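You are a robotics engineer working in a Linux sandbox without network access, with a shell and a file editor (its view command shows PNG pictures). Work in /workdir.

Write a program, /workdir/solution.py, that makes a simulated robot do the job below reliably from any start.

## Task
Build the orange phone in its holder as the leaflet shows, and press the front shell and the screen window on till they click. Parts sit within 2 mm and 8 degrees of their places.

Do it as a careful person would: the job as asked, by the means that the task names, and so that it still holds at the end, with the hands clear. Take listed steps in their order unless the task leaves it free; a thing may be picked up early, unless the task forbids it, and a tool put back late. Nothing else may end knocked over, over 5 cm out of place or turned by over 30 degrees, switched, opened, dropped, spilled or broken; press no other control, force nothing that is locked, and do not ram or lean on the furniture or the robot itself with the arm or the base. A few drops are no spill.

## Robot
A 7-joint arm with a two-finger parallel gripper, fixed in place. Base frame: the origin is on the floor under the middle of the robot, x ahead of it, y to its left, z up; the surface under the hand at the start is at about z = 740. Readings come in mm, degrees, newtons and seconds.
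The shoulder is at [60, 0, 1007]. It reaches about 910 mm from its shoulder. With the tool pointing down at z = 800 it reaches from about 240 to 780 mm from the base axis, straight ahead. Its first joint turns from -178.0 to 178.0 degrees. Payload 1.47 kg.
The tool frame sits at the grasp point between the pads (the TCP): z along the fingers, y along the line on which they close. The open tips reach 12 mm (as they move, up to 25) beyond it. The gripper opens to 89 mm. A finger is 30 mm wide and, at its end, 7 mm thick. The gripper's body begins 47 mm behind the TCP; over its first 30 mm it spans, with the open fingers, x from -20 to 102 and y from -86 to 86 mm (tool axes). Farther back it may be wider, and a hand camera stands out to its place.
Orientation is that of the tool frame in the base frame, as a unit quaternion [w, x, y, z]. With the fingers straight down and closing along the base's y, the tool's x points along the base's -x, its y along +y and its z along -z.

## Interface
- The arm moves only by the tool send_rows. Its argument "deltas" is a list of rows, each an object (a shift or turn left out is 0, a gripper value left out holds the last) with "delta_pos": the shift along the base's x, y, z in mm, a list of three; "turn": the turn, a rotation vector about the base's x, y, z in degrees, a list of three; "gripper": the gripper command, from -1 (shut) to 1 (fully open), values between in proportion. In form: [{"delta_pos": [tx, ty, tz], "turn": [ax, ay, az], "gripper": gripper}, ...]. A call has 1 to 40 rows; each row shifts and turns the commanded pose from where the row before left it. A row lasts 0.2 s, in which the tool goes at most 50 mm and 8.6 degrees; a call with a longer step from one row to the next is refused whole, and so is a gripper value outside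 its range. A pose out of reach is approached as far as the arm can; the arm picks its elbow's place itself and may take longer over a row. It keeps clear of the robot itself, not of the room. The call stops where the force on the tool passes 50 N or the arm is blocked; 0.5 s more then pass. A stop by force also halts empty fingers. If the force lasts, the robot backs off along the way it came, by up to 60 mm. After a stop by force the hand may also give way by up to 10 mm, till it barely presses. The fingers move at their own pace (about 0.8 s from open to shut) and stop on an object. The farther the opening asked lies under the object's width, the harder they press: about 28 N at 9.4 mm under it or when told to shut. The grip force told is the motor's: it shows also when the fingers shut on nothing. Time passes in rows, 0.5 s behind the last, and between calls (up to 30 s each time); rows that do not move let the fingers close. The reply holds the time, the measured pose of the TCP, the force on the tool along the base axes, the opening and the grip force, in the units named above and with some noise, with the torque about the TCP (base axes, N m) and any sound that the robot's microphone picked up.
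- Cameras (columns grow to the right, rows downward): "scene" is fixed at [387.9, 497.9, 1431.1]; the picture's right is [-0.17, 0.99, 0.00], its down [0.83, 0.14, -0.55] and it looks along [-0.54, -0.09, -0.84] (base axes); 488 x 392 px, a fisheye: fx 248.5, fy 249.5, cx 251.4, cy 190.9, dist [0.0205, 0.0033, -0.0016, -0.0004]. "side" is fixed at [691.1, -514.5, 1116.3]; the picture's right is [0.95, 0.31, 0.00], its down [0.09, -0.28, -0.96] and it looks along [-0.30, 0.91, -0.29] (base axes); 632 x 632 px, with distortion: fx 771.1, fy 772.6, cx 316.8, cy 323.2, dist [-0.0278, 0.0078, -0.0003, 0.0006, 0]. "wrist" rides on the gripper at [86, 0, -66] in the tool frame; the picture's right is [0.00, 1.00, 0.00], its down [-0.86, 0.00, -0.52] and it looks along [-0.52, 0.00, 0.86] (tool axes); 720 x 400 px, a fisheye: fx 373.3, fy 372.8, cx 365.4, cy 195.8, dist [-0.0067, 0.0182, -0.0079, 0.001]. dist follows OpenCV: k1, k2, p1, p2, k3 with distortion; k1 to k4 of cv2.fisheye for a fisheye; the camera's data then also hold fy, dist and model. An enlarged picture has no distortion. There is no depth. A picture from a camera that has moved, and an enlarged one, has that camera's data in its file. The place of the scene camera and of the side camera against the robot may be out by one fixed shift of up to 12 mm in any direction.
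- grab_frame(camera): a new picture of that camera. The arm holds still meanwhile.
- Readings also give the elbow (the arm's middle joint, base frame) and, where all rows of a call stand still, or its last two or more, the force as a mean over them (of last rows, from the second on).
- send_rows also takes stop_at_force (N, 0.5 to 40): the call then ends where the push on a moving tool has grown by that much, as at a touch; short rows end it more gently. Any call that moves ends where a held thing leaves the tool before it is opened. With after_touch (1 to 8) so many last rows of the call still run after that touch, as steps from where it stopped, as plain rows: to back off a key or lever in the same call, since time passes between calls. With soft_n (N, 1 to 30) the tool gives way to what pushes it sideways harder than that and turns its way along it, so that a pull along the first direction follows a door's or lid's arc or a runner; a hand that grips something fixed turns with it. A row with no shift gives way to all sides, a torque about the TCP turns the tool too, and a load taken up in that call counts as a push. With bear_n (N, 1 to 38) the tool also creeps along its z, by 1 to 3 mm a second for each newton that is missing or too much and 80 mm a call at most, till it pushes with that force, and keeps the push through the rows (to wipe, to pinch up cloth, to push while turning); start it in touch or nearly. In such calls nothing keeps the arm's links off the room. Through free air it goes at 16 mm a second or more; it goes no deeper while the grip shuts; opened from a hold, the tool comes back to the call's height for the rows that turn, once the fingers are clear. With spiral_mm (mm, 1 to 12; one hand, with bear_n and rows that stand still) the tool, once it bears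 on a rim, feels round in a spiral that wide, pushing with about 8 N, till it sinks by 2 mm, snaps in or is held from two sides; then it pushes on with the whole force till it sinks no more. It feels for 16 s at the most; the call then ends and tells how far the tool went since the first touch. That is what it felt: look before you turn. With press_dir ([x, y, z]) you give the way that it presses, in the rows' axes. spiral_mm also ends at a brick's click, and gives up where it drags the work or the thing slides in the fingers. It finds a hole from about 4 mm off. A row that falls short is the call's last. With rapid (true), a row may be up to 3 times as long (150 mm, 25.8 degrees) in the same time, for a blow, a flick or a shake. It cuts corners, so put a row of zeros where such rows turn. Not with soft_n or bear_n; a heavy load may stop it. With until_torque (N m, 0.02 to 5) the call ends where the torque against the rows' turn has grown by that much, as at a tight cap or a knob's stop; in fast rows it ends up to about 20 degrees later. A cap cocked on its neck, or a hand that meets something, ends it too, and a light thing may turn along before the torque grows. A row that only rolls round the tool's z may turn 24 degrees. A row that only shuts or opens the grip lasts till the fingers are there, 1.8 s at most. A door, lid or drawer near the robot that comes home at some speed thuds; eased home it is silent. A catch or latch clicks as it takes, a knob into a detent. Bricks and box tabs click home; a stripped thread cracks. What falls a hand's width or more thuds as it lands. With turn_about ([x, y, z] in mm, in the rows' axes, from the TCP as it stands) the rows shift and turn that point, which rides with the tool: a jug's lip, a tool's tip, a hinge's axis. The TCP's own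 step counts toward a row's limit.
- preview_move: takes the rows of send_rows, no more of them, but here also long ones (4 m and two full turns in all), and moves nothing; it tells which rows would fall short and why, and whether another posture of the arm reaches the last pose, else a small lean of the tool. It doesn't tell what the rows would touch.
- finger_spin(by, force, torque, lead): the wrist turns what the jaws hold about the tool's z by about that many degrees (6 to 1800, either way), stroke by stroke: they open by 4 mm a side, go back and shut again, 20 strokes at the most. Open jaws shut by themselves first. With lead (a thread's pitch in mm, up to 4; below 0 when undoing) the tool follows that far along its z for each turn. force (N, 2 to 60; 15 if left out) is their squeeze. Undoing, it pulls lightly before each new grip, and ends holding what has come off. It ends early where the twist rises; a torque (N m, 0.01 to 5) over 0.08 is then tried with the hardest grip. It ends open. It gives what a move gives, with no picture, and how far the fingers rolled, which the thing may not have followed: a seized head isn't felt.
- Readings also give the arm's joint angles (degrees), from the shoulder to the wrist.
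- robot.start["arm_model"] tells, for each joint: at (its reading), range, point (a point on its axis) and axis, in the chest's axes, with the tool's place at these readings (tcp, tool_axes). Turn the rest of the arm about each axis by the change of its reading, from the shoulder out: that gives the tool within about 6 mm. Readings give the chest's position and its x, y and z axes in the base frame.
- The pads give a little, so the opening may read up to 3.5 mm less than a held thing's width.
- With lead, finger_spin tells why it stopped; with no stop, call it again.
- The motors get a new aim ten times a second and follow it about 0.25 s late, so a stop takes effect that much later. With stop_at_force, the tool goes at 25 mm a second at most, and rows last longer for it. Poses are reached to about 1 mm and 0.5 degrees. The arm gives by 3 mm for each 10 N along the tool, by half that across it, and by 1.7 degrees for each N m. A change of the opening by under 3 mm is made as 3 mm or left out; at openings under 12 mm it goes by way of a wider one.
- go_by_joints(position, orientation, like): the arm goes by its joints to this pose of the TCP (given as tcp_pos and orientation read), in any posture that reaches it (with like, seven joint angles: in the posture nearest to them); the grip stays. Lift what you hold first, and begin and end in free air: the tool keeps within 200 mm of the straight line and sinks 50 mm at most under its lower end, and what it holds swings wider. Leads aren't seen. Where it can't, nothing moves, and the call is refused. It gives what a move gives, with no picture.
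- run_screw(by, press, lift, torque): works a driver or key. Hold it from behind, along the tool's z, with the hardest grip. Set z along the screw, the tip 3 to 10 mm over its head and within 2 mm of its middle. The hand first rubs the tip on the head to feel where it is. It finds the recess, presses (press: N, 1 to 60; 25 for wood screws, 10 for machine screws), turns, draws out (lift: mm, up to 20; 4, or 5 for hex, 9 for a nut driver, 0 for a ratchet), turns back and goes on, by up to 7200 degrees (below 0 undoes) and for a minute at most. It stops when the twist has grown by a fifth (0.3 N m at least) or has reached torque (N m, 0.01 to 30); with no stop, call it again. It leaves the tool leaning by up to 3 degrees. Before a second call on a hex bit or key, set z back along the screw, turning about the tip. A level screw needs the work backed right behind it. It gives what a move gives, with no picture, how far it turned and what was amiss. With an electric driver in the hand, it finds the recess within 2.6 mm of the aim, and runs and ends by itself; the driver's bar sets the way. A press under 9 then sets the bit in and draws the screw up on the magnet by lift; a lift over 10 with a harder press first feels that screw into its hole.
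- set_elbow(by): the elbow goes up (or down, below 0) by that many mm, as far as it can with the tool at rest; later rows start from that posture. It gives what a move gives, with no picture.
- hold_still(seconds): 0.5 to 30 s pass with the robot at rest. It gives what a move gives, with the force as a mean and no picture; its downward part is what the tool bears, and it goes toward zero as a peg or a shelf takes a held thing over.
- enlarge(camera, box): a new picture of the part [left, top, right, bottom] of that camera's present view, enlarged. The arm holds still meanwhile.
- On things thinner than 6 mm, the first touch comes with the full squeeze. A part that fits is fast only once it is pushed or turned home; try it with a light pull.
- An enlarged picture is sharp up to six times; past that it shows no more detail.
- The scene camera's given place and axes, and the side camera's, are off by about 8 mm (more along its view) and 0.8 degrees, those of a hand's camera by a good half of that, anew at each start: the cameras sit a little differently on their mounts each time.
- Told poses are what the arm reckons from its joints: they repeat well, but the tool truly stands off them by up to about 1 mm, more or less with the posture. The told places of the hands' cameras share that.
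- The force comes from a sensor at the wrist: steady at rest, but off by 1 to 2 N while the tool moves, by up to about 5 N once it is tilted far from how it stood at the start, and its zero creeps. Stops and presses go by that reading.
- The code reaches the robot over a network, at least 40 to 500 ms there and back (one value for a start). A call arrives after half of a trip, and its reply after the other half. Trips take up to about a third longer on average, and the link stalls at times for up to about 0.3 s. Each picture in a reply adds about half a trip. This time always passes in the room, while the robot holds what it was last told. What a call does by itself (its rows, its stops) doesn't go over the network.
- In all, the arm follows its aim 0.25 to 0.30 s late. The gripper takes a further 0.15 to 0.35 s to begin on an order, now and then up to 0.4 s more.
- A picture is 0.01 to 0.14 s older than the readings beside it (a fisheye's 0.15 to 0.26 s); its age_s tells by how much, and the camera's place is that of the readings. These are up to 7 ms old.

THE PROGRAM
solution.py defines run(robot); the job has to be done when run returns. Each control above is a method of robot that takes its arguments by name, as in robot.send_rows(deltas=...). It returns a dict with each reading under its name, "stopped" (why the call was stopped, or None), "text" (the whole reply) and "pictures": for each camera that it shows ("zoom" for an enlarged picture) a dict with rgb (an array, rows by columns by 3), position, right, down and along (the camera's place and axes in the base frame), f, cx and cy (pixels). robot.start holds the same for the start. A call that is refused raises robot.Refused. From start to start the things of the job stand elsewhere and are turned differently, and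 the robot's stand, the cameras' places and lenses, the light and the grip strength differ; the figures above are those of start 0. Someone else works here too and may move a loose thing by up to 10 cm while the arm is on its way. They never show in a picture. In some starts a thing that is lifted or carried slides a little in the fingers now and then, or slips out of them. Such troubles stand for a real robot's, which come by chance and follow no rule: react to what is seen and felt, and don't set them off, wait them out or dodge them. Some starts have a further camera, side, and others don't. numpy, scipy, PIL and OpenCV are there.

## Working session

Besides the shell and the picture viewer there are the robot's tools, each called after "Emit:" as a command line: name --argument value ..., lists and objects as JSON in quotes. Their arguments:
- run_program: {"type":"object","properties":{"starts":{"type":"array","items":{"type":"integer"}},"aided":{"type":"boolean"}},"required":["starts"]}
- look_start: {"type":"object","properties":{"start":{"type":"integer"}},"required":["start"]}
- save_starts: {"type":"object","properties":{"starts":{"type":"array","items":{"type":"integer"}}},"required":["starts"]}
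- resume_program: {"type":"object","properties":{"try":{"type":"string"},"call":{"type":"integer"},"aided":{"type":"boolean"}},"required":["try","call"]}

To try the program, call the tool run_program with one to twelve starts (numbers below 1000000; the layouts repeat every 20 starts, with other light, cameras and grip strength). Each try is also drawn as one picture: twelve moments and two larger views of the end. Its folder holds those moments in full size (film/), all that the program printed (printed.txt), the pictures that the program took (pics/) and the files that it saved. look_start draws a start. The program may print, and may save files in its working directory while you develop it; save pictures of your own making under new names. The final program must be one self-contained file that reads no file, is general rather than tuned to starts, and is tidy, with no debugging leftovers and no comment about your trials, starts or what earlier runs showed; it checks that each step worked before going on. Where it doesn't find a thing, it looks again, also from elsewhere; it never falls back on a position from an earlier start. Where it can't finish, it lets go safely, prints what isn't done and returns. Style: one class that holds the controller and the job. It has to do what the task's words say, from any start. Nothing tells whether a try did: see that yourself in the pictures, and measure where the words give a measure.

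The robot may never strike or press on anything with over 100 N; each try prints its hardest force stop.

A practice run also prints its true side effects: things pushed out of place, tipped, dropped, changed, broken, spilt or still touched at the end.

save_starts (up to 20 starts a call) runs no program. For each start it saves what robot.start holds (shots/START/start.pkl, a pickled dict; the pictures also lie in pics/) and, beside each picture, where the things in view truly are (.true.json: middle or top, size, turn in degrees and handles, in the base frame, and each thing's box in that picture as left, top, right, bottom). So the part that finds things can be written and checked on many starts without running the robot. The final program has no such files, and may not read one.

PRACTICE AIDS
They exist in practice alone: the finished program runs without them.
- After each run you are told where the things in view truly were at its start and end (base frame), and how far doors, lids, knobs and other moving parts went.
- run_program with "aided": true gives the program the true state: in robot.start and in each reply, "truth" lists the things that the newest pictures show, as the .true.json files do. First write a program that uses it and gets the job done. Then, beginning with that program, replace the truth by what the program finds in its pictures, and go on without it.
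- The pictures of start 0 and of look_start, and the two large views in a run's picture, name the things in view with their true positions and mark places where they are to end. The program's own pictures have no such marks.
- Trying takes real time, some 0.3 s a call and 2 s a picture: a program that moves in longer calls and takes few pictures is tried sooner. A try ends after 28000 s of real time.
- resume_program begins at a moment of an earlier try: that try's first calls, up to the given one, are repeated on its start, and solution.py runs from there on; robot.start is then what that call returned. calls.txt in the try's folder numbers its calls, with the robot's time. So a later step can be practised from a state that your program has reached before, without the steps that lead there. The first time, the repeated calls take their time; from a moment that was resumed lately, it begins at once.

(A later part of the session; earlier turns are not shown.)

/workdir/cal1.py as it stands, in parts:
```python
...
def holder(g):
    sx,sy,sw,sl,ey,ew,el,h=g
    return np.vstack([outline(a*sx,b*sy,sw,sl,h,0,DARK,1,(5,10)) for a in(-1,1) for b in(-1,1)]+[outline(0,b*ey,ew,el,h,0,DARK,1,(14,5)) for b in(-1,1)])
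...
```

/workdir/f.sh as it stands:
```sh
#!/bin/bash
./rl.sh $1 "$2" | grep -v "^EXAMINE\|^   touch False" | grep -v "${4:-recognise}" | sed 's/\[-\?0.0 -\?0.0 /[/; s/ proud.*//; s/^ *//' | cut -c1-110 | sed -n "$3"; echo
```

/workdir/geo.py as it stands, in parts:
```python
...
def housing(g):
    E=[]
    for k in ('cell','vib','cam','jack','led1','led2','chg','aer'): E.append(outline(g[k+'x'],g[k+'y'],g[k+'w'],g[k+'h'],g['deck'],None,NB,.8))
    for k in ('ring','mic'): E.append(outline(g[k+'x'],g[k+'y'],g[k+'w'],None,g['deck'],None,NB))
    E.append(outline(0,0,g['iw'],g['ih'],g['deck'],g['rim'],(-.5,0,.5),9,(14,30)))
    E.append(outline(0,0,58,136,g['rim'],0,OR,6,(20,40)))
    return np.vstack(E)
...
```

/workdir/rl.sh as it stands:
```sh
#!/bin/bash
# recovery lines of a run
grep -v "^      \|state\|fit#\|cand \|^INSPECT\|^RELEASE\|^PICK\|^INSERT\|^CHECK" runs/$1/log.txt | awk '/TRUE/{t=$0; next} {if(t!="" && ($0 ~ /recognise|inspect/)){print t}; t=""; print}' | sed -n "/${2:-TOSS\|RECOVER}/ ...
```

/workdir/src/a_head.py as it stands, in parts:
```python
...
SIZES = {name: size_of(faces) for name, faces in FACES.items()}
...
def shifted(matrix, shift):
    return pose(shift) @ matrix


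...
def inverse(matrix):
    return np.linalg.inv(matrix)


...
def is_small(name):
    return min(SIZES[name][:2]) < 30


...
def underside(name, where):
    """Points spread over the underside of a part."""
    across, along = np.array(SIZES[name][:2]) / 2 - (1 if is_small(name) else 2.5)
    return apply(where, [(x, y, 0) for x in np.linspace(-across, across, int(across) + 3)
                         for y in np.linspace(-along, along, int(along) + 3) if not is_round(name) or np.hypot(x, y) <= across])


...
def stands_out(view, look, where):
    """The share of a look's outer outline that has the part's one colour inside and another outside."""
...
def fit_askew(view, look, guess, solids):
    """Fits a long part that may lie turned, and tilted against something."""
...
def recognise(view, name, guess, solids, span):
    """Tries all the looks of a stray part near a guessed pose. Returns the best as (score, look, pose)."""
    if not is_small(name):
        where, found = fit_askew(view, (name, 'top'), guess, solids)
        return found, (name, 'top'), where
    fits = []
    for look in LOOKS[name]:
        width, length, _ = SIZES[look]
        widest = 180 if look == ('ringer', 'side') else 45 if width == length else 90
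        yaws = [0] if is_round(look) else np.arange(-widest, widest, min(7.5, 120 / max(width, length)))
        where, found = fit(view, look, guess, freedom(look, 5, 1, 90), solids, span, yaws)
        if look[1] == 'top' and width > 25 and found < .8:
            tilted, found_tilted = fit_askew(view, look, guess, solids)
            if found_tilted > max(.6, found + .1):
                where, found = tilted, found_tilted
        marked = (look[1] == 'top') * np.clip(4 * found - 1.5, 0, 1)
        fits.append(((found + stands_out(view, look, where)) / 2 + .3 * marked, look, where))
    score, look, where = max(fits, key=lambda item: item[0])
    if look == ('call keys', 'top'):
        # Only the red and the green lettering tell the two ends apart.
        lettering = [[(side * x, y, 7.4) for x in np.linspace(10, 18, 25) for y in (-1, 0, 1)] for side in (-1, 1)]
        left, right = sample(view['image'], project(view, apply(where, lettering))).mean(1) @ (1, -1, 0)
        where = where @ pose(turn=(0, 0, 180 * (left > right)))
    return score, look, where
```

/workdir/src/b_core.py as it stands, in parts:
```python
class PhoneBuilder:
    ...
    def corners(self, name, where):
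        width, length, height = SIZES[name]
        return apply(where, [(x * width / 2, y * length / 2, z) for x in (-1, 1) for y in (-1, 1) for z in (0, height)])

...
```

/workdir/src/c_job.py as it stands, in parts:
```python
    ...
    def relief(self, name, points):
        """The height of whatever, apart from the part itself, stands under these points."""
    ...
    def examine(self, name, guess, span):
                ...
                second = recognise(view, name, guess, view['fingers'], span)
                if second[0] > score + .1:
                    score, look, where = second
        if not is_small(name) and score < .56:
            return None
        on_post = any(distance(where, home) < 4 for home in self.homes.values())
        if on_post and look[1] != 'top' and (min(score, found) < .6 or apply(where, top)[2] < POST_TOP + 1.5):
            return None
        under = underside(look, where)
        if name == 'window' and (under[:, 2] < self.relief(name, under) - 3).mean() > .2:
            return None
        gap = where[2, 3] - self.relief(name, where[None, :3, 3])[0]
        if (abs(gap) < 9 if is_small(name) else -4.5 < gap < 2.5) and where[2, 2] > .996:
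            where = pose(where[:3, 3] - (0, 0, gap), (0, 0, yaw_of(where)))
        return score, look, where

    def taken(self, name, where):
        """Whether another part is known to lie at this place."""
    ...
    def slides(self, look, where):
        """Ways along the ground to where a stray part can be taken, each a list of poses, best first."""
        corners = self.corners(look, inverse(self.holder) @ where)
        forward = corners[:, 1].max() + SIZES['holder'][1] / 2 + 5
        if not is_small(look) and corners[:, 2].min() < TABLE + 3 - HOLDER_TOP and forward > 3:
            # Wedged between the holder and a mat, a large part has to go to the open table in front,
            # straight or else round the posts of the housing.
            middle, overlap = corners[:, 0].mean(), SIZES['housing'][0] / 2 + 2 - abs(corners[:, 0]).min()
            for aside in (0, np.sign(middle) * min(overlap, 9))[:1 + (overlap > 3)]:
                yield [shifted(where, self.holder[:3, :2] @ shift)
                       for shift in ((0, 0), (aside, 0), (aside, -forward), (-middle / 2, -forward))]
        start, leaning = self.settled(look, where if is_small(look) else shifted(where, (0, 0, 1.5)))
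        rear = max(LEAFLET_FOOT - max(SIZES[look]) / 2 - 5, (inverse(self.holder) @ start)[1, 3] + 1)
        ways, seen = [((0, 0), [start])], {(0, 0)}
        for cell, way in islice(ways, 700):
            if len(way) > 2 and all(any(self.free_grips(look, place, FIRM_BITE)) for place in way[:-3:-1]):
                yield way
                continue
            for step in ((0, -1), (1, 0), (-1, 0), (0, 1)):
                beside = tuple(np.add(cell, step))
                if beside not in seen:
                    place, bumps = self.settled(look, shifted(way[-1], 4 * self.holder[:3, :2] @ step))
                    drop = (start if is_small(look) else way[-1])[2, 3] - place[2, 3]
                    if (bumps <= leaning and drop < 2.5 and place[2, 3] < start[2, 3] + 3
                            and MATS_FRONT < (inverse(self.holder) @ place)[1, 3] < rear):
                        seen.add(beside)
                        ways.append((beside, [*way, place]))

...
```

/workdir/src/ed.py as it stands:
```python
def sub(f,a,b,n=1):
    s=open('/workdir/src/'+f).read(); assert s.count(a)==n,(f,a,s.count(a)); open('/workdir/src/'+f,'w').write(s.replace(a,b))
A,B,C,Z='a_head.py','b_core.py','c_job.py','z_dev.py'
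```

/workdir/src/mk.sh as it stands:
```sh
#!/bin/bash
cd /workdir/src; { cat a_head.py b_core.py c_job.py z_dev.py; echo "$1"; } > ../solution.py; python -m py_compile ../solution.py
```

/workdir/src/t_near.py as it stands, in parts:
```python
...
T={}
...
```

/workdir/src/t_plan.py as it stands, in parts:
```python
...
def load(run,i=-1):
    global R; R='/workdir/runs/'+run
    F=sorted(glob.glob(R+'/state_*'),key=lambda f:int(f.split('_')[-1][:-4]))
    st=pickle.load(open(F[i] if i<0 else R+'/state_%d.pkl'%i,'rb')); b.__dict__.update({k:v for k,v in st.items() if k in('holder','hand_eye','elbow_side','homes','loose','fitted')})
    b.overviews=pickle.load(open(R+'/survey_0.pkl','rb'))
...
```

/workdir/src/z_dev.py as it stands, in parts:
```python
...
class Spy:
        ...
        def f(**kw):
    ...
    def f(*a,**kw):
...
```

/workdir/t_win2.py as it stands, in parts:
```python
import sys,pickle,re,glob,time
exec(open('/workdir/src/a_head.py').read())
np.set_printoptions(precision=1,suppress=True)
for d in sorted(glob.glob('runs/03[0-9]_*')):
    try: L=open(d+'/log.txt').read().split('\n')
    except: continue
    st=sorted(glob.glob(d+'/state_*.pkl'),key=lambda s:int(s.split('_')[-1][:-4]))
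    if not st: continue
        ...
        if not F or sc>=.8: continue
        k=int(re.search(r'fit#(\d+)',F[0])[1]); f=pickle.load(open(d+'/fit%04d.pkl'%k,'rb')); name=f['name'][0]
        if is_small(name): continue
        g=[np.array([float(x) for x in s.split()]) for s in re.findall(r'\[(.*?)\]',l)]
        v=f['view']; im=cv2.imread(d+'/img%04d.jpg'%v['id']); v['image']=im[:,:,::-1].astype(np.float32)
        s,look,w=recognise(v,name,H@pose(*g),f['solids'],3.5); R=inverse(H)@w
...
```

```bash
cd /workdir && for r in 1228 1245; do ./f.sh 039_start$r "TOSS board" 1,400p "recognise\|arrivals\|examine\|TRUE\|touch" | cut -c1-80 | head -24; done; ./f.sh 039_start1232 "TOSS ringer" 1,400p "arrivals\|recognise" | awk '/TOSS board/{exit} {print}' | cut -c1-90 | head -60
```

```text
TOSS board [-32.7 9.4 0]
RECOVER board
RESCUE ('board', 'top') [-39.2 9.4 2][0.2 -29.9 0] 0
grips []
drag True [-19.2 -148.7 2][0.2 -29.9 0]
RESCUE ('board', 'top') [-39.7 5.9 1][0.0 -29.4 0] 1
grips []
drag True [-19.4 -148.7 1][0.0 -29.4 0]
RESCUE ('board', 'top') [-39.4 5.9 2][0.0 -29.5 0] 2
grips []
drag True [-19.3 -148.7 2][0.0 -29.5 0]
RESCUE ('board', 'top') [-39.9 5.9 1][0.1 -29.2 0] 3
grips []
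drag True [-19.6 -148.8 1][0.1 -29.2 0]
RESCUE ('board', 'top') [-40.0 5.9 -0][0.0 -29.5 0] 4
grips []
drag True [-48.0 1.9 3][-1.7 -17.0 0]
RESCUE ('board', 'top') [-39.9 6.0 2][0.1 -28.8 0] 5
grips []
drag True [-39.9 18.0 4][2.7 -20.5 -0]
recover False
RECOVER board
RESCUE ('board', 'top') [-40.2 10.1 1][0.2 -28.6 0] 0
grips []
TOSS board [-32.1 6.1 0]
RECOVER board
RESCUE ('board', 'top') [-45.2 6.2 0][-0.2 -23.6 -0] 0
grips []
drag True [-22.3 -148.5 0][-0.2 -23.6 -0]
RESCUE ('board', 'top') [-46.0 5.7 -1][-0.2 -23.4 0] 1
grips []
drag True [-22.7 -148.5 -1][-0.2 -23.4 0]
RESCUE ('board', 'top') [-45.9 5.7 -1][-0.2 -23.3 0] 2
grips []
drag True [-22.7 -148.6 -1][-0.2 -23.3 0]
RESCUE ('board', 'top') [-46.1 5.9 -0][-0.2 -23.2 0] 3
grips []
drag True [-22.7 -148.5 -0][-0.2 -23.2 0]
RESCUE ('board', 'top') [-46.7 5.7 0][-0.1 -22.8 0] 4
grips []
drag True [-34.7 9.7 4][0.1 -21.9 0]
RESCUE ('board', 'top') [-47.2 6.3 -1][-0.2 -22.3 0] 5
grips []
drag True [-47.2 42.3 1][1.1 -15.7 -1]
recover False
RECOVER board
RESCUE ('board', 'top') [-46.1 30.2 -1][-0.1 -23.0 0] 0
grips []
TOSS ringer [90.9 75.7 0] 55
RECOVER ringer
TRUE [88.4 75.5 -3] yaw -38 tilt 28 [738.0, 756.0]
examine ('back', '[88.3 75.6 -10][-0]')
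RESCUE ('ringer', 'back') [88.3 75.6 -10][-0] 0
grips []
touch True tip 1.4
drag True [84.3 67.6 -10][-0]
TRUE [89.8 74.0 -3] yaw -39 tilt 28 [738.0, 756.0]
examine ('back', '[90.1 74.0 -10][-0]')
RESCUE ('ringer', 'back') [90.1 74.0 -10][-0] 1
grips []
drag False [90.1 74.0 -10][-0]
TRUE [89.8 74.0 -3] yaw -39 tilt 28 [738.0, 756.0]
examine ('top', '[90.0 74.1 -10][-0]')
TRUE [89.8 74.0 -3] yaw -39 tilt 28 [738.0, 756.0]
examine ('top', '[90.4 73.5 -10][-0]')
TRUE [89.8 74.0 -3] yaw -39 tilt 28 [738.0, 756.0]
examine None
TRUE [89.8 74.0 -3] yaw -39 tilt 28 [738.0, 756.0]
examine ('top', '[88.9 73.4 -10][-0]')
TRUE [89.8 74.0 -3] yaw -39 tilt 28 [738.0, 756.0]
examine None
TRUE [89.8 74.0 -3] yaw -39 tilt 28 [738.0, 756.0]
examine None
RESCUE ('ringer', 'top') [90.4 73.5 -10][-0] 0
grips []
drag False [90.4 73.5 -10][-0]
RESCUE ('ringer', 'top') [90.0 74.1 -10][-0] 0
grips []
touch True tip 1.1
drag True [78.0 70.1 -10][-0]
TRUE [90.5 73.3 -3] yaw -40 tilt 32 [738.0, 757.0]
examine None
TRUE [90.5 73.3 -3] yaw -40 tilt 32 [738.0, 757.0]
examine ('top', '[91.2 73.8 -10][-0]')
TRUE [90.5 73.3 -3] yaw -40 tilt 32 [738.0, 757.0]
examine ('top', '[91.3 73.6 -10][-0]')
TRUE [90.5 73.3 -3] yaw -40 tilt 32 [738.0, 757.0]
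examine None
TRUE [90.5 73.3 -3] yaw -40 tilt 32 [738.0, 757.0]
examine None
TRUE [90.5 73.3 -3] yaw -40 tilt 32 [738.0, 757.0]
examine None
TRUE [90.5 73.3 -3] yaw -40 tilt 32 [738.0, 757.0]
examine None
RESCUE ('ringer', 'top') [91.3 73.6 -10][-0] 1
grips []
drag False [91.3 73.6 -10][-0]
RESCUE ('ringer', 'top') [91.2 73.8 -10][-0] 2
grips []
drag False [91.2 73.8 -10][-0]
recover False
RECOVER ringer
TRUE [90.5 73.3 -3] yaw -40 tilt 32 [738.0, 757.0]
examine ('back', '[91.0 73.5 -10][-0]')
RESCUE ('ringer', 'back') [91.0 73.5 -10][-0] 0
grips []
drag False [91.0 73.5 -10][-0]
TRUE [90.5 73.3 -3] yaw -40 tilt 32 [738.0, 757.0]
```

```bash
cd /workdir/src && cat > /tmp/e.py <<'E'
from ed import *
sub(C,"""            # Wedged between the holder and a mat, a large part has to go to the open table in front,
            # straight or else round the posts of the housing.
            middle, overlap = corners[:, 0].mean(), SIZES['housing'][0] / 2 + 2 - abs(corners[:, 0]).min()
            for aside in (0, np.sign(middle) * min(overlap, 9))[:1 + (overlap > 3)]:
                yield [shifted(where, self.holder[:3, :2] @ shift)
                       for shift in ((0, 0), (aside, 0), (aside, -forward), (-middle / 2, -forward))]
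""","""            # Wedged between the holder and a mat, a large part has to go to the open table in front.
            yield [shifted(where, self.holder[:3, :2] @ shift)
                   for shift in ((0, 0), (0, -forward), (-corners[:, 0].mean() / 2, -forward))]
""")
sub(C,"""        under = underside(look, where)
        if name == 'window' and (under[:, 2] < self.relief(name, under) - 3).mean() > .2:
            return None
        gap = where[2, 3] - self.relief(name, where[None, :3, 3])[0]
""","""        under = underside(look, where)
        ground = self.relief(name, under)
        if name == 'window' and (under[:, 2] < ground - 3).mean() > .2:
            return None
        gap = where[2, 3] - self.relief(name, where[None, :3, 3])[0]
        if is_small(name) and gap > 2 and found > .5:
            # It may be propped up on an edge.
            gap = max(0, where[2, 3] - ground.max())
""")
E
PYTHONPATH=. python /tmp/e.py && sed -n '/def examine/,/return score, look, where/p' c_job.py; grep -A8 "^EXAMINE" ../runs/039_start1232/log.txt | grep "fit#" | sed -n 1,16p | cut -c1-120
```

```text
    def examine(self, name, guess, span):
        """Looks at a stray part from above and from beside that. Returns a score, its look and its pose, or None."""
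        if not self.may_be(name, guess) or not self.look_down(guess[:3, 3], 170 if is_small(name) else 200):
            return None
        view = self.photo(self.corners(name, guess), 45)
        score, look, where = recognise(view, name, guess, view['fingers'], span)
        if score < .45 or not self.may_be(name, where):
            return None
        top, found = (0, 0, FACES[look][0]['height']), 0
        eyes, points = [view['camera'][:3, 3]], [apply(where, top)]
        tools = [shifted(self.aim, side * self.aim[:3, 1]) for side in (45, -45)]
        if any(self.travel(tool) for tool in tools if self.reaches(tool)):
            view = self.photo(self.corners(name, where), 45)
            other, found = fit(view, look, where, freedom(look, 5, 0, 2), view['fingers'], 3)
            if found > .5:
                where = shifted(where, crossing([*eyes, view['camera'][:3, 3]], [*points, apply(other, top)]) - points[0])
            if not is_small(name) and score < .85:
                # Glare may have hidden an edge in the first picture.
                second = recognise(view, name, guess, view['fingers'], span)
                if second[0] > score + .1:
                    score, look, where = second
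        if not is_small(name) and score < .56:
            return None
        on_post = any(distance(where, home) < 4 for home in self.homes.values())
        if on_post and look[1] != 'top' and (min(score, found) < .6 or apply(where, top)[2] < POST_TOP + 1.5):
            return None
        under = underside(look, where)
        ground = self.relief(name, under)
        if name == 'window' and (under[:, 2] < ground - 3).mean() > .2:
            return None
        gap = where[2, 3] - self.relief(name, where[None, :3, 3])[0]
        if is_small(name) and gap > 2 and found > .5:
            # It may be propped up on an edge.
            gap = max(0, where[2, 3] - ground.max())
        if (abs(gap) < 9 if is_small(name) else -4.5 < gap < 2.5) and where[2, 2] > .996:
            where = pose(where[:3, 3] - (0, 0, gap), (0, 0, yaw_of(where)))
        return score, look, where
   fit#37 ringer/top f=0.24 d=[-3.25 -0.20 -0.12] [-0.00 0.00 0.00] at [86.95 75.73 -10.56] [-0.00 0.00 -0.00]
   fit#38 ringer/back f=0.57 d=[-1.85 -0.29 0.69] [0.00 -0.00 -0.00] at [88.34 75.64 -9.75] [-0.00 0.00 -0.00]
   fit#39 ringer/side f=0.19 d=[0.44 0.65 0.27] [-0.00 0.00 -77.24] at [90.64 76.58 -10.17] [-0.00 -0.00 -77.24]
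   fit#41 ringer/top f=0.37 d=[4.62 6.68 -0.02] [0.00 0.00 0.00] at [88.96 74.32 -10.46] [-0.00 0.00 -0.00]
   fit#42 ringer/back f=0.61 d=[5.84 6.44 0.62] [0.00 0.00 -0.00] at [90.18 74.08 -9.82] [-0.00 0.00 -0.00]
   fit#43 ringer/side f=0.22 d=[1.89 -2.74 0.13] [-0.00 -0.00 140.76] at [86.24 64.90 -10.31] [-0.00 0.00 140.76]
   fit#45 ringer/top f=0.13 d=[5.73 6.55 1.77] [0.00 -0.00 -0.00] at [90.07 74.19 -8.67] [-0.00 0.00 -0.00]
   fit#46 ringer/back f=0.33 d=[7.14 6.37 -1.32] [-0.00 0.00 0.00] at [91.49 74.01 -11.76] [-0.00 0.00 -0.00]
   fit#47 ringer/side f=0.15 d=[10.97 2.71 -0.26] [0.00 -0.00 -96.58] at [95.31 70.35 -10.70] [-0.00 -0.00 -96.58]
   fit#49 ringer/top f=0.32 d=[-3.71 1.58 -0.54] [-0.00 -0.00 0.00] at [90.47 73.50 -4.98] [-0.00 0.00 -0.00]
   fit#50 ringer/back f=0.46 d=[-3.42 1.61 -0.05] [0.00 -0.00 0.00] at [90.76 73.52 -4.49] [-0.00 0.00 -0.00]
   fit#51 ringer/side f=0.18 d=[1.59 -1.39 -0.01] [0.00 -0.00 -96.05] at [95.77 70.53 -4.45] [-0.00 -0.00 -96.05]
   fit#53 ringer/top f=0.19 d=[1.04 -0.90 -0.10] [0.00 -0.00 0.00] at [185.00 80.93 2.46] [-0.00 0.00 -0.00]
   fit#54 ringer/back f=0.27 d=[-1.25 1.56 -0.01] [-0.00 -0.00 0.00] at [182.71 83.39 2.54] [-0.00 0.00 -0.00]
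   fit#55 ringer/side f=0.12 d=[-1.62 1.85 0.00] [0.00 -0.00 -0.88] at [182.34 83.68 2.56] [-0.00 0.00 -0.88]
   fit#56 ringer/top f=0.27 d=[-1.91 4.08 -0.28] [0.00 -0.00 0.00] at [88.99 73.48 -10.73] [-0.00 0.00 -0.00]
```

```bash
cd /workdir && cat > t_ring.py <<'E'
import sys,pickle,re,glob,time
exec(open('/workdir/src/a_head.py').read())
np.set_printoptions(precision=1,suppress=True)
for d in sorted(glob.glob('runs/03[0-9]_*')):
    L=open(d+'/log.txt').read().split('\n'); seen={}
    st=sorted(glob.glob(d+'/state_*.pkl'),key=lambda s:int(s.split('_')[-1][:-4]))
    if not st: continue
    H=pickle.load(open(st[-1],'rb'))['holder']
    for i,l in enumerate(L):
        if not l.startswith('EXAMINE'): continue
        j=next((j for j in range(i,len(L)) if L[j].startswith('   examine')),i)
        F=[x for x in L[i:j] if 'fit#' in x]; T=[x for x in L[i:j] if 'TRUE' in x]; S=[x for x in L[i:j] if 'recognise' in x]
        if not F or 'ringer' not in F[0] or not T or not S: continue
        g=[np.array([float(x) for x in s.split()]) for s in re.findall(r'\[(.*?)\]',l)]; tr=np.array([float(x) for x in re.search(r'\[(.*?)\]',T[0])[1].split()])
        key=(T[0],np.linalg.norm((g[0]-tr)[:2])<10)
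        if key in seen: continue
        seen[key]=1
        k=int(re.search(r'fit#(\d+)',F[0])[1]); f=pickle.load(open(d+'/fit%04d.pkl'%k,'rb'))
        if f['f']>.8: continue
        v=f['view']; im=cv2.imread(d+'/img%04d.jpg'%v['id']); v['image']=im[:,:,::-1].astype(np.float32)
        w,s=fit_askew(v,('ringer','top'),f['guess'],f['solids']); R=inverse(H)@w
        print(d[5:],k,key[1],'flat %.2f'%f['f'],S[0][13:23],'askew %.2f so %.2f'%(s,stands_out(v,('ringer','top'),w)),R[:3,3],'%.0f'%np.degrees(np.arccos(w[2,2])),re.sub(r'yaw \S+ ','',T[0][8:48]),flush=True)
E
timeout 570 python t_ring.py
```

```text
030_start1073 34 True flat 0.60 0.97 top [ askew 0.85 so 1.00 [-71.4  12.5  -7.3] 15 [-70.60 12.36 -4.27] tilt 22 [74
030_start1074 34 True flat 0.10 0.84 back  askew 0.15 so 0.66 [ 54.2  75.4 -14.7] 10 [53.93 75.26 -7.16] tilt 180 [740
030_start1074 38 True flat 0.06 1.00 back  askew 0.10 so 1.00 [-227.7    3.9   -3.4] 1 [-227.67 3.79 -1.16] tilt 180 [
030_start1074 42 True flat 0.13 0.34 side  askew 0.21 so 0.01 [-218.9    9.3   -6.2] 51 [-223.42 5.20 5.84] tilt 90 [743
030_start1074 51 False flat 0.20 0.22 side  askew 0.29 so 0.00 [164.8  79.2  -5.4] 53 [-223.42 5.20 5.84] tilt 90 [743
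030_start1075 50 True flat 0.78 1.11 top [ askew 0.72 so 0.84 [ 67.2  57.8 -10. ] 2 [67.37 58.00 -7.40] tilt 0 [740.0
030_start1076 57 True flat 0.05 1.00 back  askew 0.07 so 1.00 [161.6  92.2  -3.1] 0 [161.93 92.33 -1.82] tilt 180 [7
030_start1076 61 True flat 0.04 1.00 back  askew 0.07 so 1.00 [-228.7    2.5   -3.3] 2 [-229.16 2.75 -1.82] tilt 180 [7
030_start1076 65 True flat 0.05 1.00 back  askew 0.05 so 1.00 [-228.4    4.1   -3.2] 1 [-228.45 4.87 -1.82] tilt 180 [7
030_start1076 73 True flat 0.04 1.00 back  askew 0.07 so 1.00 [-221.2    4.1   -3.1] 2 [-221.38 4.86 -1.82] tilt 180 [7
030_start1076 77 True flat 0.11 0.32 side  askew 0.21 so 0.00 [-218.2    4.8   -5. ] 53 [-224.91 4.16 5.18] tilt 90 [742
030_start1076 86 False flat 0.17 0.19 side  askew 0.26 so 0.00 [180.1  86.6 -10.5] 5 [-224.91 4.16 5.18] tilt 90 [742
030_start1077 157 True flat 0.80 1.20 top [ askew 1.00 so 1.00 [-12.2 -23.2   3.1] 6 [-11.59 -23.77 5.78] tilt 7 [751
030_start1078 34 True flat 0.79 1.17 top [ askew 0.75 so 0.98 [-55.9  59.9  -9.9] 1 [-56.07 59.68 -6.99] tilt 0 [740.
030_start1079 34 True flat 0.10 0.85 back  askew 0.25 so 0.89 [117.6  37.9  -2.9] 4 [116.30 37.99 -1.28] tilt 180 [7
030_start1079 38 True flat 0.08 1.00 back  askew 0.10 so 1.00 [-224.8   15.9   -2.8] 1 [-225.98 15.97 -1.28] tilt 180 [
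030_start1079 42 True flat 0.05 1.00 back  askew 0.06 so 1.00 [-231.    12.    -2.9] 2 [-231.65 11.73 -1.28] tilt 180 [
030_start1079 46 True flat 0.12 1.00 back  askew 0.14 so 1.00 [-226.2   16.2   -3.1] 2 [-227.40 15.97 -1.28] tilt 180 [
030_start1079 50 True flat 0.14 0.33 side  askew 0.23 so 0.02 [-217.4   22.2   -8.1] 52 [-223.15 17.37 5.72] tilt 90 [74
030_start1079 59 False flat 0.21 0.23 side  askew 0.28 so 0.03 [177.6  77.8 -11.4] 2 [-223.15 17.37 5.72] tilt 90 [74
031_start1088 64 True flat 0.78 1.15 top [ askew 0.72 so 0.89 [ 60.1  27.3 -10.3] 1 [58.69 26.03 -7.36] tilt 0 [740.0
031_start1089 70 True flat 0.25 0.62 top [ askew 0.75 so 1.00 [140.2  78.8   0.4] 32 [140.51 78.15 3.36] tilt 33 [746
031_start1090 76 True flat 0.04 0.97 back  askew 0.07 so 0.89 [70.8 15.1 -9.6] 15 [70.40 15.22 -6.80] tilt 180 [7
031_start1090 80 True flat 0.05 1.00 back  askew 0.08 so 1.00 [-210.8   12.6   -3.4] 9 [-211.04 13.61 -0.80] tilt 180 [
031_start1090 84 True flat 0.09 0.94 side  askew 0.25 so 0.01 [-203.6   10.4   -5.2] 60 [-208.93 11.48 6.20] tilt 90 [742
031_start1090 88 True flat 0.12 0.73 side  askew 0.21 so 0.09 [-216.2   14.9   -0.2] 57 [-213.87 13.62 6.20] tilt 90 [7
031_start1090 92 False flat 0.13 0.13 back  askew 0.99 so 1.00 [-221.1   18.3   -4.1] 1 [-220.91 19.31 -0.80] tilt 0 [7
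031_start1093 75 True flat 0.06 0.95 back  askew 0.10 so 0.77 [ 62.9  54.3 -14.1] 13 [61.47 53.58 -8.06] tilt 180 [7
031_start1093 79 True flat 0.08 1.00 back  askew 0.11 so 1.00 [-218.2    8.7   -3. ] 1 [-219.05 7.74 -2.06] tilt 180 [7
031_start1093 83 True flat 0.13 0.78 side  askew 0.19 so 0.14 [-215.3   16.5   -8.2] 49 [-218.36 12.70 4.94] tilt 90 [74
031_start1093 87 True flat 0.16 0.59 side  askew 0.21 so 0.00 [-224.8    7.    -5.6] 51 [-219.05 7.74 4.94] tilt 90 [744
031_start1094 55 True flat 0.02 0.91 back  askew 0.06 so 0.73 [168.7 106.7  -2.5] 6 [167.41 106.81 -1.37] tilt 180 [7
031_start1094 59 True flat 0.02 1.00 back  askew 0.06 so 1.00 [-229.3    4.4   -1.8] 1 [-229.81 3.47 -1.36] tilt 180 [7
031_start1094 63 False flat 0.03 1.00 back  askew 0.03 so 1.00 [-234.5    4.3   -2.2] 2 [-236.88 3.51 -1.36] tilt 180 [74
031_start1094 67 True flat 0.06 0.79 side  askew 0.19 so 0.01 [-220.8   16.7   -5.9] 52 [-226.94 10.53 5.64] tilt 90 [74
031_start1094 71 True flat 0.12 0.54 side  askew 0.19 so 0.06 [-233.6    4.5   -6. ] 49 [-229.09 5.59 5.64] tilt 90 [742
031_start1094 75 False flat 0.07 0.09 back  askew 0.98 so 1.00 [-239.5    4.6   -3.9] 0 [-241.82 4.24 -1.36] tilt 0 [74
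031_start1104 48 True flat 0.04 1.00 back  askew 0.09 so 1.00 [146.9  77.7  -3.3] 13 [147.29 77.66 -1.15] tilt 180 [7
031_start1104 52 True flat 0.11 1.00 back  askew 0.09 so 1.00 [-218.1   16.    -2.6] 2 [-217.76 14.95 -1.15] tilt 180 
031_start1104 56 True flat 0.03 1.00 back  askew 0.04 so 1.00 [-206.    24.7   -2.4] 3 [-205.75 23.94 -1.15] tilt 180 
031_start1104 60 True flat 0.05 1.00 back  askew 0.05 so 1.00 [-196.8   31.    -2.6] 2 [-196.75 29.94 -1.15] tilt 180 [
031_start1104 64 True flat 0.04 1.00 back  askew 0.09 so 1.00 [-217.7   15.1   -2.7] 2 [-216.76 14.95 -1.15] tilt 180 
031_start1104 68 True flat 0.06 1.00 back  askew 0.07 so 1.00 [-204.6   24.5   -2.6] 2 [-203.75 23.94 -1.15] tilt 180 [
031_start1104 72 True flat 0.04 1.00 back  askew 0.06 so 1.00 [-195.3   30.2   -2.7] 2 [-194.75 28.94 -1.15] tilt 180 [
031_start1104 76 True flat 0.08 1.00 back  askew 0.11 so 1.00 [-218.4   14.8   -2.8] 1 [-217.76 13.95 -1.15] tilt 180 [
031_start1104 80 True flat 0.08 1.00 back  askew 0.08 so 1.00 [-204.8   23.6   -2.7] 2 [-204.75 22.94 -1.15] tilt 180 [
031_start1104 84 True flat 0.00 1.00 back  askew 0.04 so 1.00 [-195.8   29.8   -2.8] 2 [-195.75 28.94 -1.15] tilt 180 [7
031_start1104 88 True flat 0.05 1.00 back  askew 0.08 so 1.00 [-217.8   15.3   -2.9] 2 [-216.76 14.95 -1.15] tilt 180 [
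031_start1104 92 True flat 0.06 1.00 back  askew 0.09 so 1.00 [-226.3   12.4   -2.6] 1 [-226.76 11.96 -1.15] tilt 180 [74
031_start1104 96 True flat 0.05 1.00 back  askew 0.06 so 1.00 [-212.4   22.    -2.4] 2 [-211.75 20.95 -1.15] tilt 180 [
031_start1104 100 True flat 0.06 1.00 back  askew 0.09 so 1.00 [-201.1   29.4   -2.6] 2 [-200.75 28.94 -1.15] tilt 180 [
031_start1104 104 True flat 0.06 1.00 back  askew 0.08 so 1.00 [-192.9   33.8   -2.8] 2 [-192.74 32.93 -1.15] tilt 180 [
031_start1104 108 True flat 0.04 1.00 back  askew 0.05 so 1.00 [-217.4   14.6   -2.8] 2 [-216.76 13.95 -1.15] tilt 180 [
031_start1104 112 True flat 0.04 1.00 back  askew 0.06 so 1.00 [-205.6   24.2   -2.8] 1 [-205.75 22.94 -1.15] tilt 180 [
031_start1104 116 True flat 0.04 1.00 back  askew 0.07 so 1.00 [-195.2   31.2   -2.6] 2 [-194.75 29.94 -1.15] tilt 180 
031_start1104 120 True flat 0.08 1.00 back  askew 0.09 so 1.00 [-218.4   15.7   -2.9] 2 [-217.76 14.95 -1.15] tilt 180 [
031_start1104 124 True flat 0.04 1.00 back  askew 0.06 so 1.00 [-206.    24.5   -2.6] 1 [-205.75 23.94 -1.15] tilt 180 
032_start1109 59 False flat 0.08 0.05 side  askew 0.11 so 0.00 [-218.9   12.9   -6. ] 14 [-215.56 84.71 -1.49] tilt 0 [746
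032_start1115 50 True flat 0.07 0.83 back  askew 0.10 so 0.90 [71.2 37.8 -9.7] 13 [71.41 38.42 -7.00] tilt 180 [740
032_start1115 54 True flat 0.03 1.00 back  askew 0.05 so 1.00 [-214.8   10.3   -3.1] 1 [-214.32 10.70 -1.00] tilt 180 
032_start1115 58 True flat 0.08 1.00 back  askew 0.10 so 1.00 [-219.7    8.2   -3.3] 1 [-219.27 8.59 -1.00] tilt 180 [74
032_start1115 62 True flat 0.08 0.79 side  askew 0.22 so 0.00 [-202.8   12.6   -5.6] 54 [-210.07 12.11 6.00] tilt 90 [74
032_start1115 66 True flat 0.12 0.51 side  askew 0.20 so 0.00 [-219.6   14.    -5. ] 48 [-212.90 14.94 6.00] tilt 90 [744
032_start1115 70 False flat 0.16 0.13 back  askew 0.97 so 1.00 [-224.    11.7   -4.2] 0 [-224.22 12.14 -1.00] tilt 0 [746
036_start1200 76 True flat 0.32 0.82 back  askew 0.78 so 0.97 [58.8 40.4 -6.8] 25 [57.98 40.05 -2.95] tilt 26 [738.
036_start1212 60 True flat 0.34 0.97 back  askew 0.95 so 1.00 [11.3 56.4  5.4] 13 [10.31 57.00 8.40] tilt 14 [753.0
038_start1228 32 False flat 0.15 0.10 back  askew 0.28 so 0.00 [158.8  93.1   0.1] 33 [-52.74 -5.83 -5.36] tilt 159 [73
038_start1228 41 True flat 0.04 0.89 back  askew 0.07 so 0.98 [-52.4  -5.5  -6.3] 2 [-52.74 -5.83 -5.36] tilt 159 [73
038_start1228 45 True flat 0.03 0.46 back  askew 0.06 so 0.50 [-52.6 -12.3 -11.4] 0 [-52.76 -11.83 -7.36] tilt 180 [7
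038_start1228 51 False flat 0.13 0.29 back  askew 0.24 so 0.24 [-47.   -7.   -4.5] 40 [-52.76 -11.83 -7.36] tilt 180 [7
038_start1228 106 True flat 0.03 1.00 back  askew 0.05 so 1.00 [-203.7    8.4   -3. ] 1 [-203.70 8.60 -1.36] tilt 180 [7
038_start1228 110 True flat 0.02 0.67 back  askew 0.05 so 1.00 [-185.9   17.2   -3. ] 0 [-186.68 17.55 -1.36] tilt 180 [
038_start1228 118 True flat 0.03 0.88 back  askew 0.45 so 0.53 [-182.2   17.8   -3.4] 34 [-182.67 18.54 -1.36] tilt 180 [7
038_start1228 122 True flat 0.04 0.90 back  askew 0.48 so 0.55 [-184.2   18.4   -3.3] 34 [-184.67 19.55 -1.36] tilt 180 [
038_start1228 126 True flat 0.03 1.00 back  askew 0.04 so 1.00 [-180.5   19.    -3.2] 1 [-181.67 19.54 -1.36] tilt 180 
038_start1228 130 True flat 0.02 1.00 back  askew 0.05 so 1.00 [-176.3   14.4   -3.2] 0 [-176.68 14.52 -1.36] tilt 180 
038_start1228 134 True flat 0.04 1.00 back  askew 0.05 so 1.00 [-203.     7.2   -2.9] 1 [-203.70 7.60 -1.36] tilt 180 [7
038_start1228 138 True flat 0.05 1.00 back  askew 0.06 so 1.00 [-187.7   14.9   -3. ] 2 [-187.68 14.55 -1.36] tilt 180 [
038_start1228 142 False flat 0.10 0.65 back  askew 0.04 so 1.00 [-179.2   19.1   -2.8] 1 [-179.67 18.53 -1.36] tilt 180 
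039_start1228 32 True flat 0.03 0.82 back  askew 0.05 so 0.76 [ 53.3  38.3 -14.6] 14 [53.40 38.13 -7.58] tilt 180 [7
039_start1228 36 True flat 0.04 1.00 back  askew 0.06 so 1.00 [-205.     6.    -3.4] 1 [-205.54 5.67 -1.58] tilt 180 [7
039_start1228 40 True flat 0.06 0.92 side  askew 0.21 so 0.00 [-195.1   12.4   -6.9] 54 [-202.55 11.68 5.42] tilt 90 [74
039_start1228 44 True flat 0.12 0.72 side  askew 0.20 so 0.07 [-205.2    8.6   -6.2] 52 [-203.54 6.68 5.42] tilt 90 [74
039_start1232 37 True flat 0.24 0.78 back  askew 0.77 so 1.00 [88.7 75.3 -6.5] 28 [88.40 75.51 -3.44] tilt 28 [738
039_start1232 41 True flat 0.37 0.80 back  askew 0.79 so 1.00 [90.4 73.7 -6.2] 28 [89.81 74.09 -3.44] tilt 28 [738
039_start1232 53 False flat 0.19 0.13 back  askew 0.31 so 0.00 [182.8  77.8   2.8] 36 [89.81 74.09 -3.44] tilt 28 [738
039_start1232 66 False flat 0.10 0.23 back  askew 0.76 so 1.00 [91.8 73.6 -5.8] 31 [90.51 73.38 -3.44] tilt 32 [738
039_start1232 73 True flat 0.32 0.58 top [ askew 0.75 so 1.00 [91.7 73.3 -5.8] 32 [90.51 73.38 -3.44] tilt 32 [738
039_start1244 37 True flat 0.72 1.16 top [ askew 0.97 so 1.00 [-15.1  28.6   2.7] 7 [-15.43 29.03 5.93] tilt 7 [751.0
```

```bash
cd /workdir/src && cat > /tmp/e.py <<'E'
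from ed import *
sub(C,"""        ground = self.relief(name, under)
        if name == 'window' and (under[:, 2] < ground - 3).mean() > .2:
            return None
        gap = where[2, 3] - self.relief(name, where[None, :3, 3])[0]
        if is_small(name) and gap > 2 and found > .5:
            # It may be propped up on an edge.
            gap = max(0, where[2, 3] - ground.max())
""","""        if name == 'window' and (under[:, 2] < self.relief(name, under) - 3).mean() > .2:
            return None
        gap = where[2, 3] - self.relief(name, where[None, :3, 3])[0]
""")
sub(A,"if look[1] == 'top' and width > 25 and found < .8:","if look[1] == 'top' and width >= 20 and found < .8:")
E
PYTHONPATH=. python /tmp/e.py && ./mk.sh "
short(); TOSS=lambda g:['ringer','ringer','ringer']
_toss=toss
def toss(b,name):
    g=b.rng; p=np.array([g.choice([g.uniform(78,95),g.uniform(35,50)]),g.uniform(30,75),0])
    for i in range(30):
        T=attitude(yaw_of(b.aim)-90+g.uniform(-1,1)*30,g.choice([10,25,40])); T=shifted(T,apply(b.holder,p)-(T@b.held)[:3,3]); T[2,3]+=b.clear_height()-750-6
        if b.reaches(T): break
    print('TOSS',name,V(p)); del b.loose[name]
    b.move((shifted(b.aim,(0,0,15)),8),*b.route(shifted(b.aim,(0,0,15)),shifted(T,(0,0,15)),12),(T,6),settle=2); b.move(opening=b.width+8); b.summary.append('toss'); return False
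"
```

```text
(no output)
```

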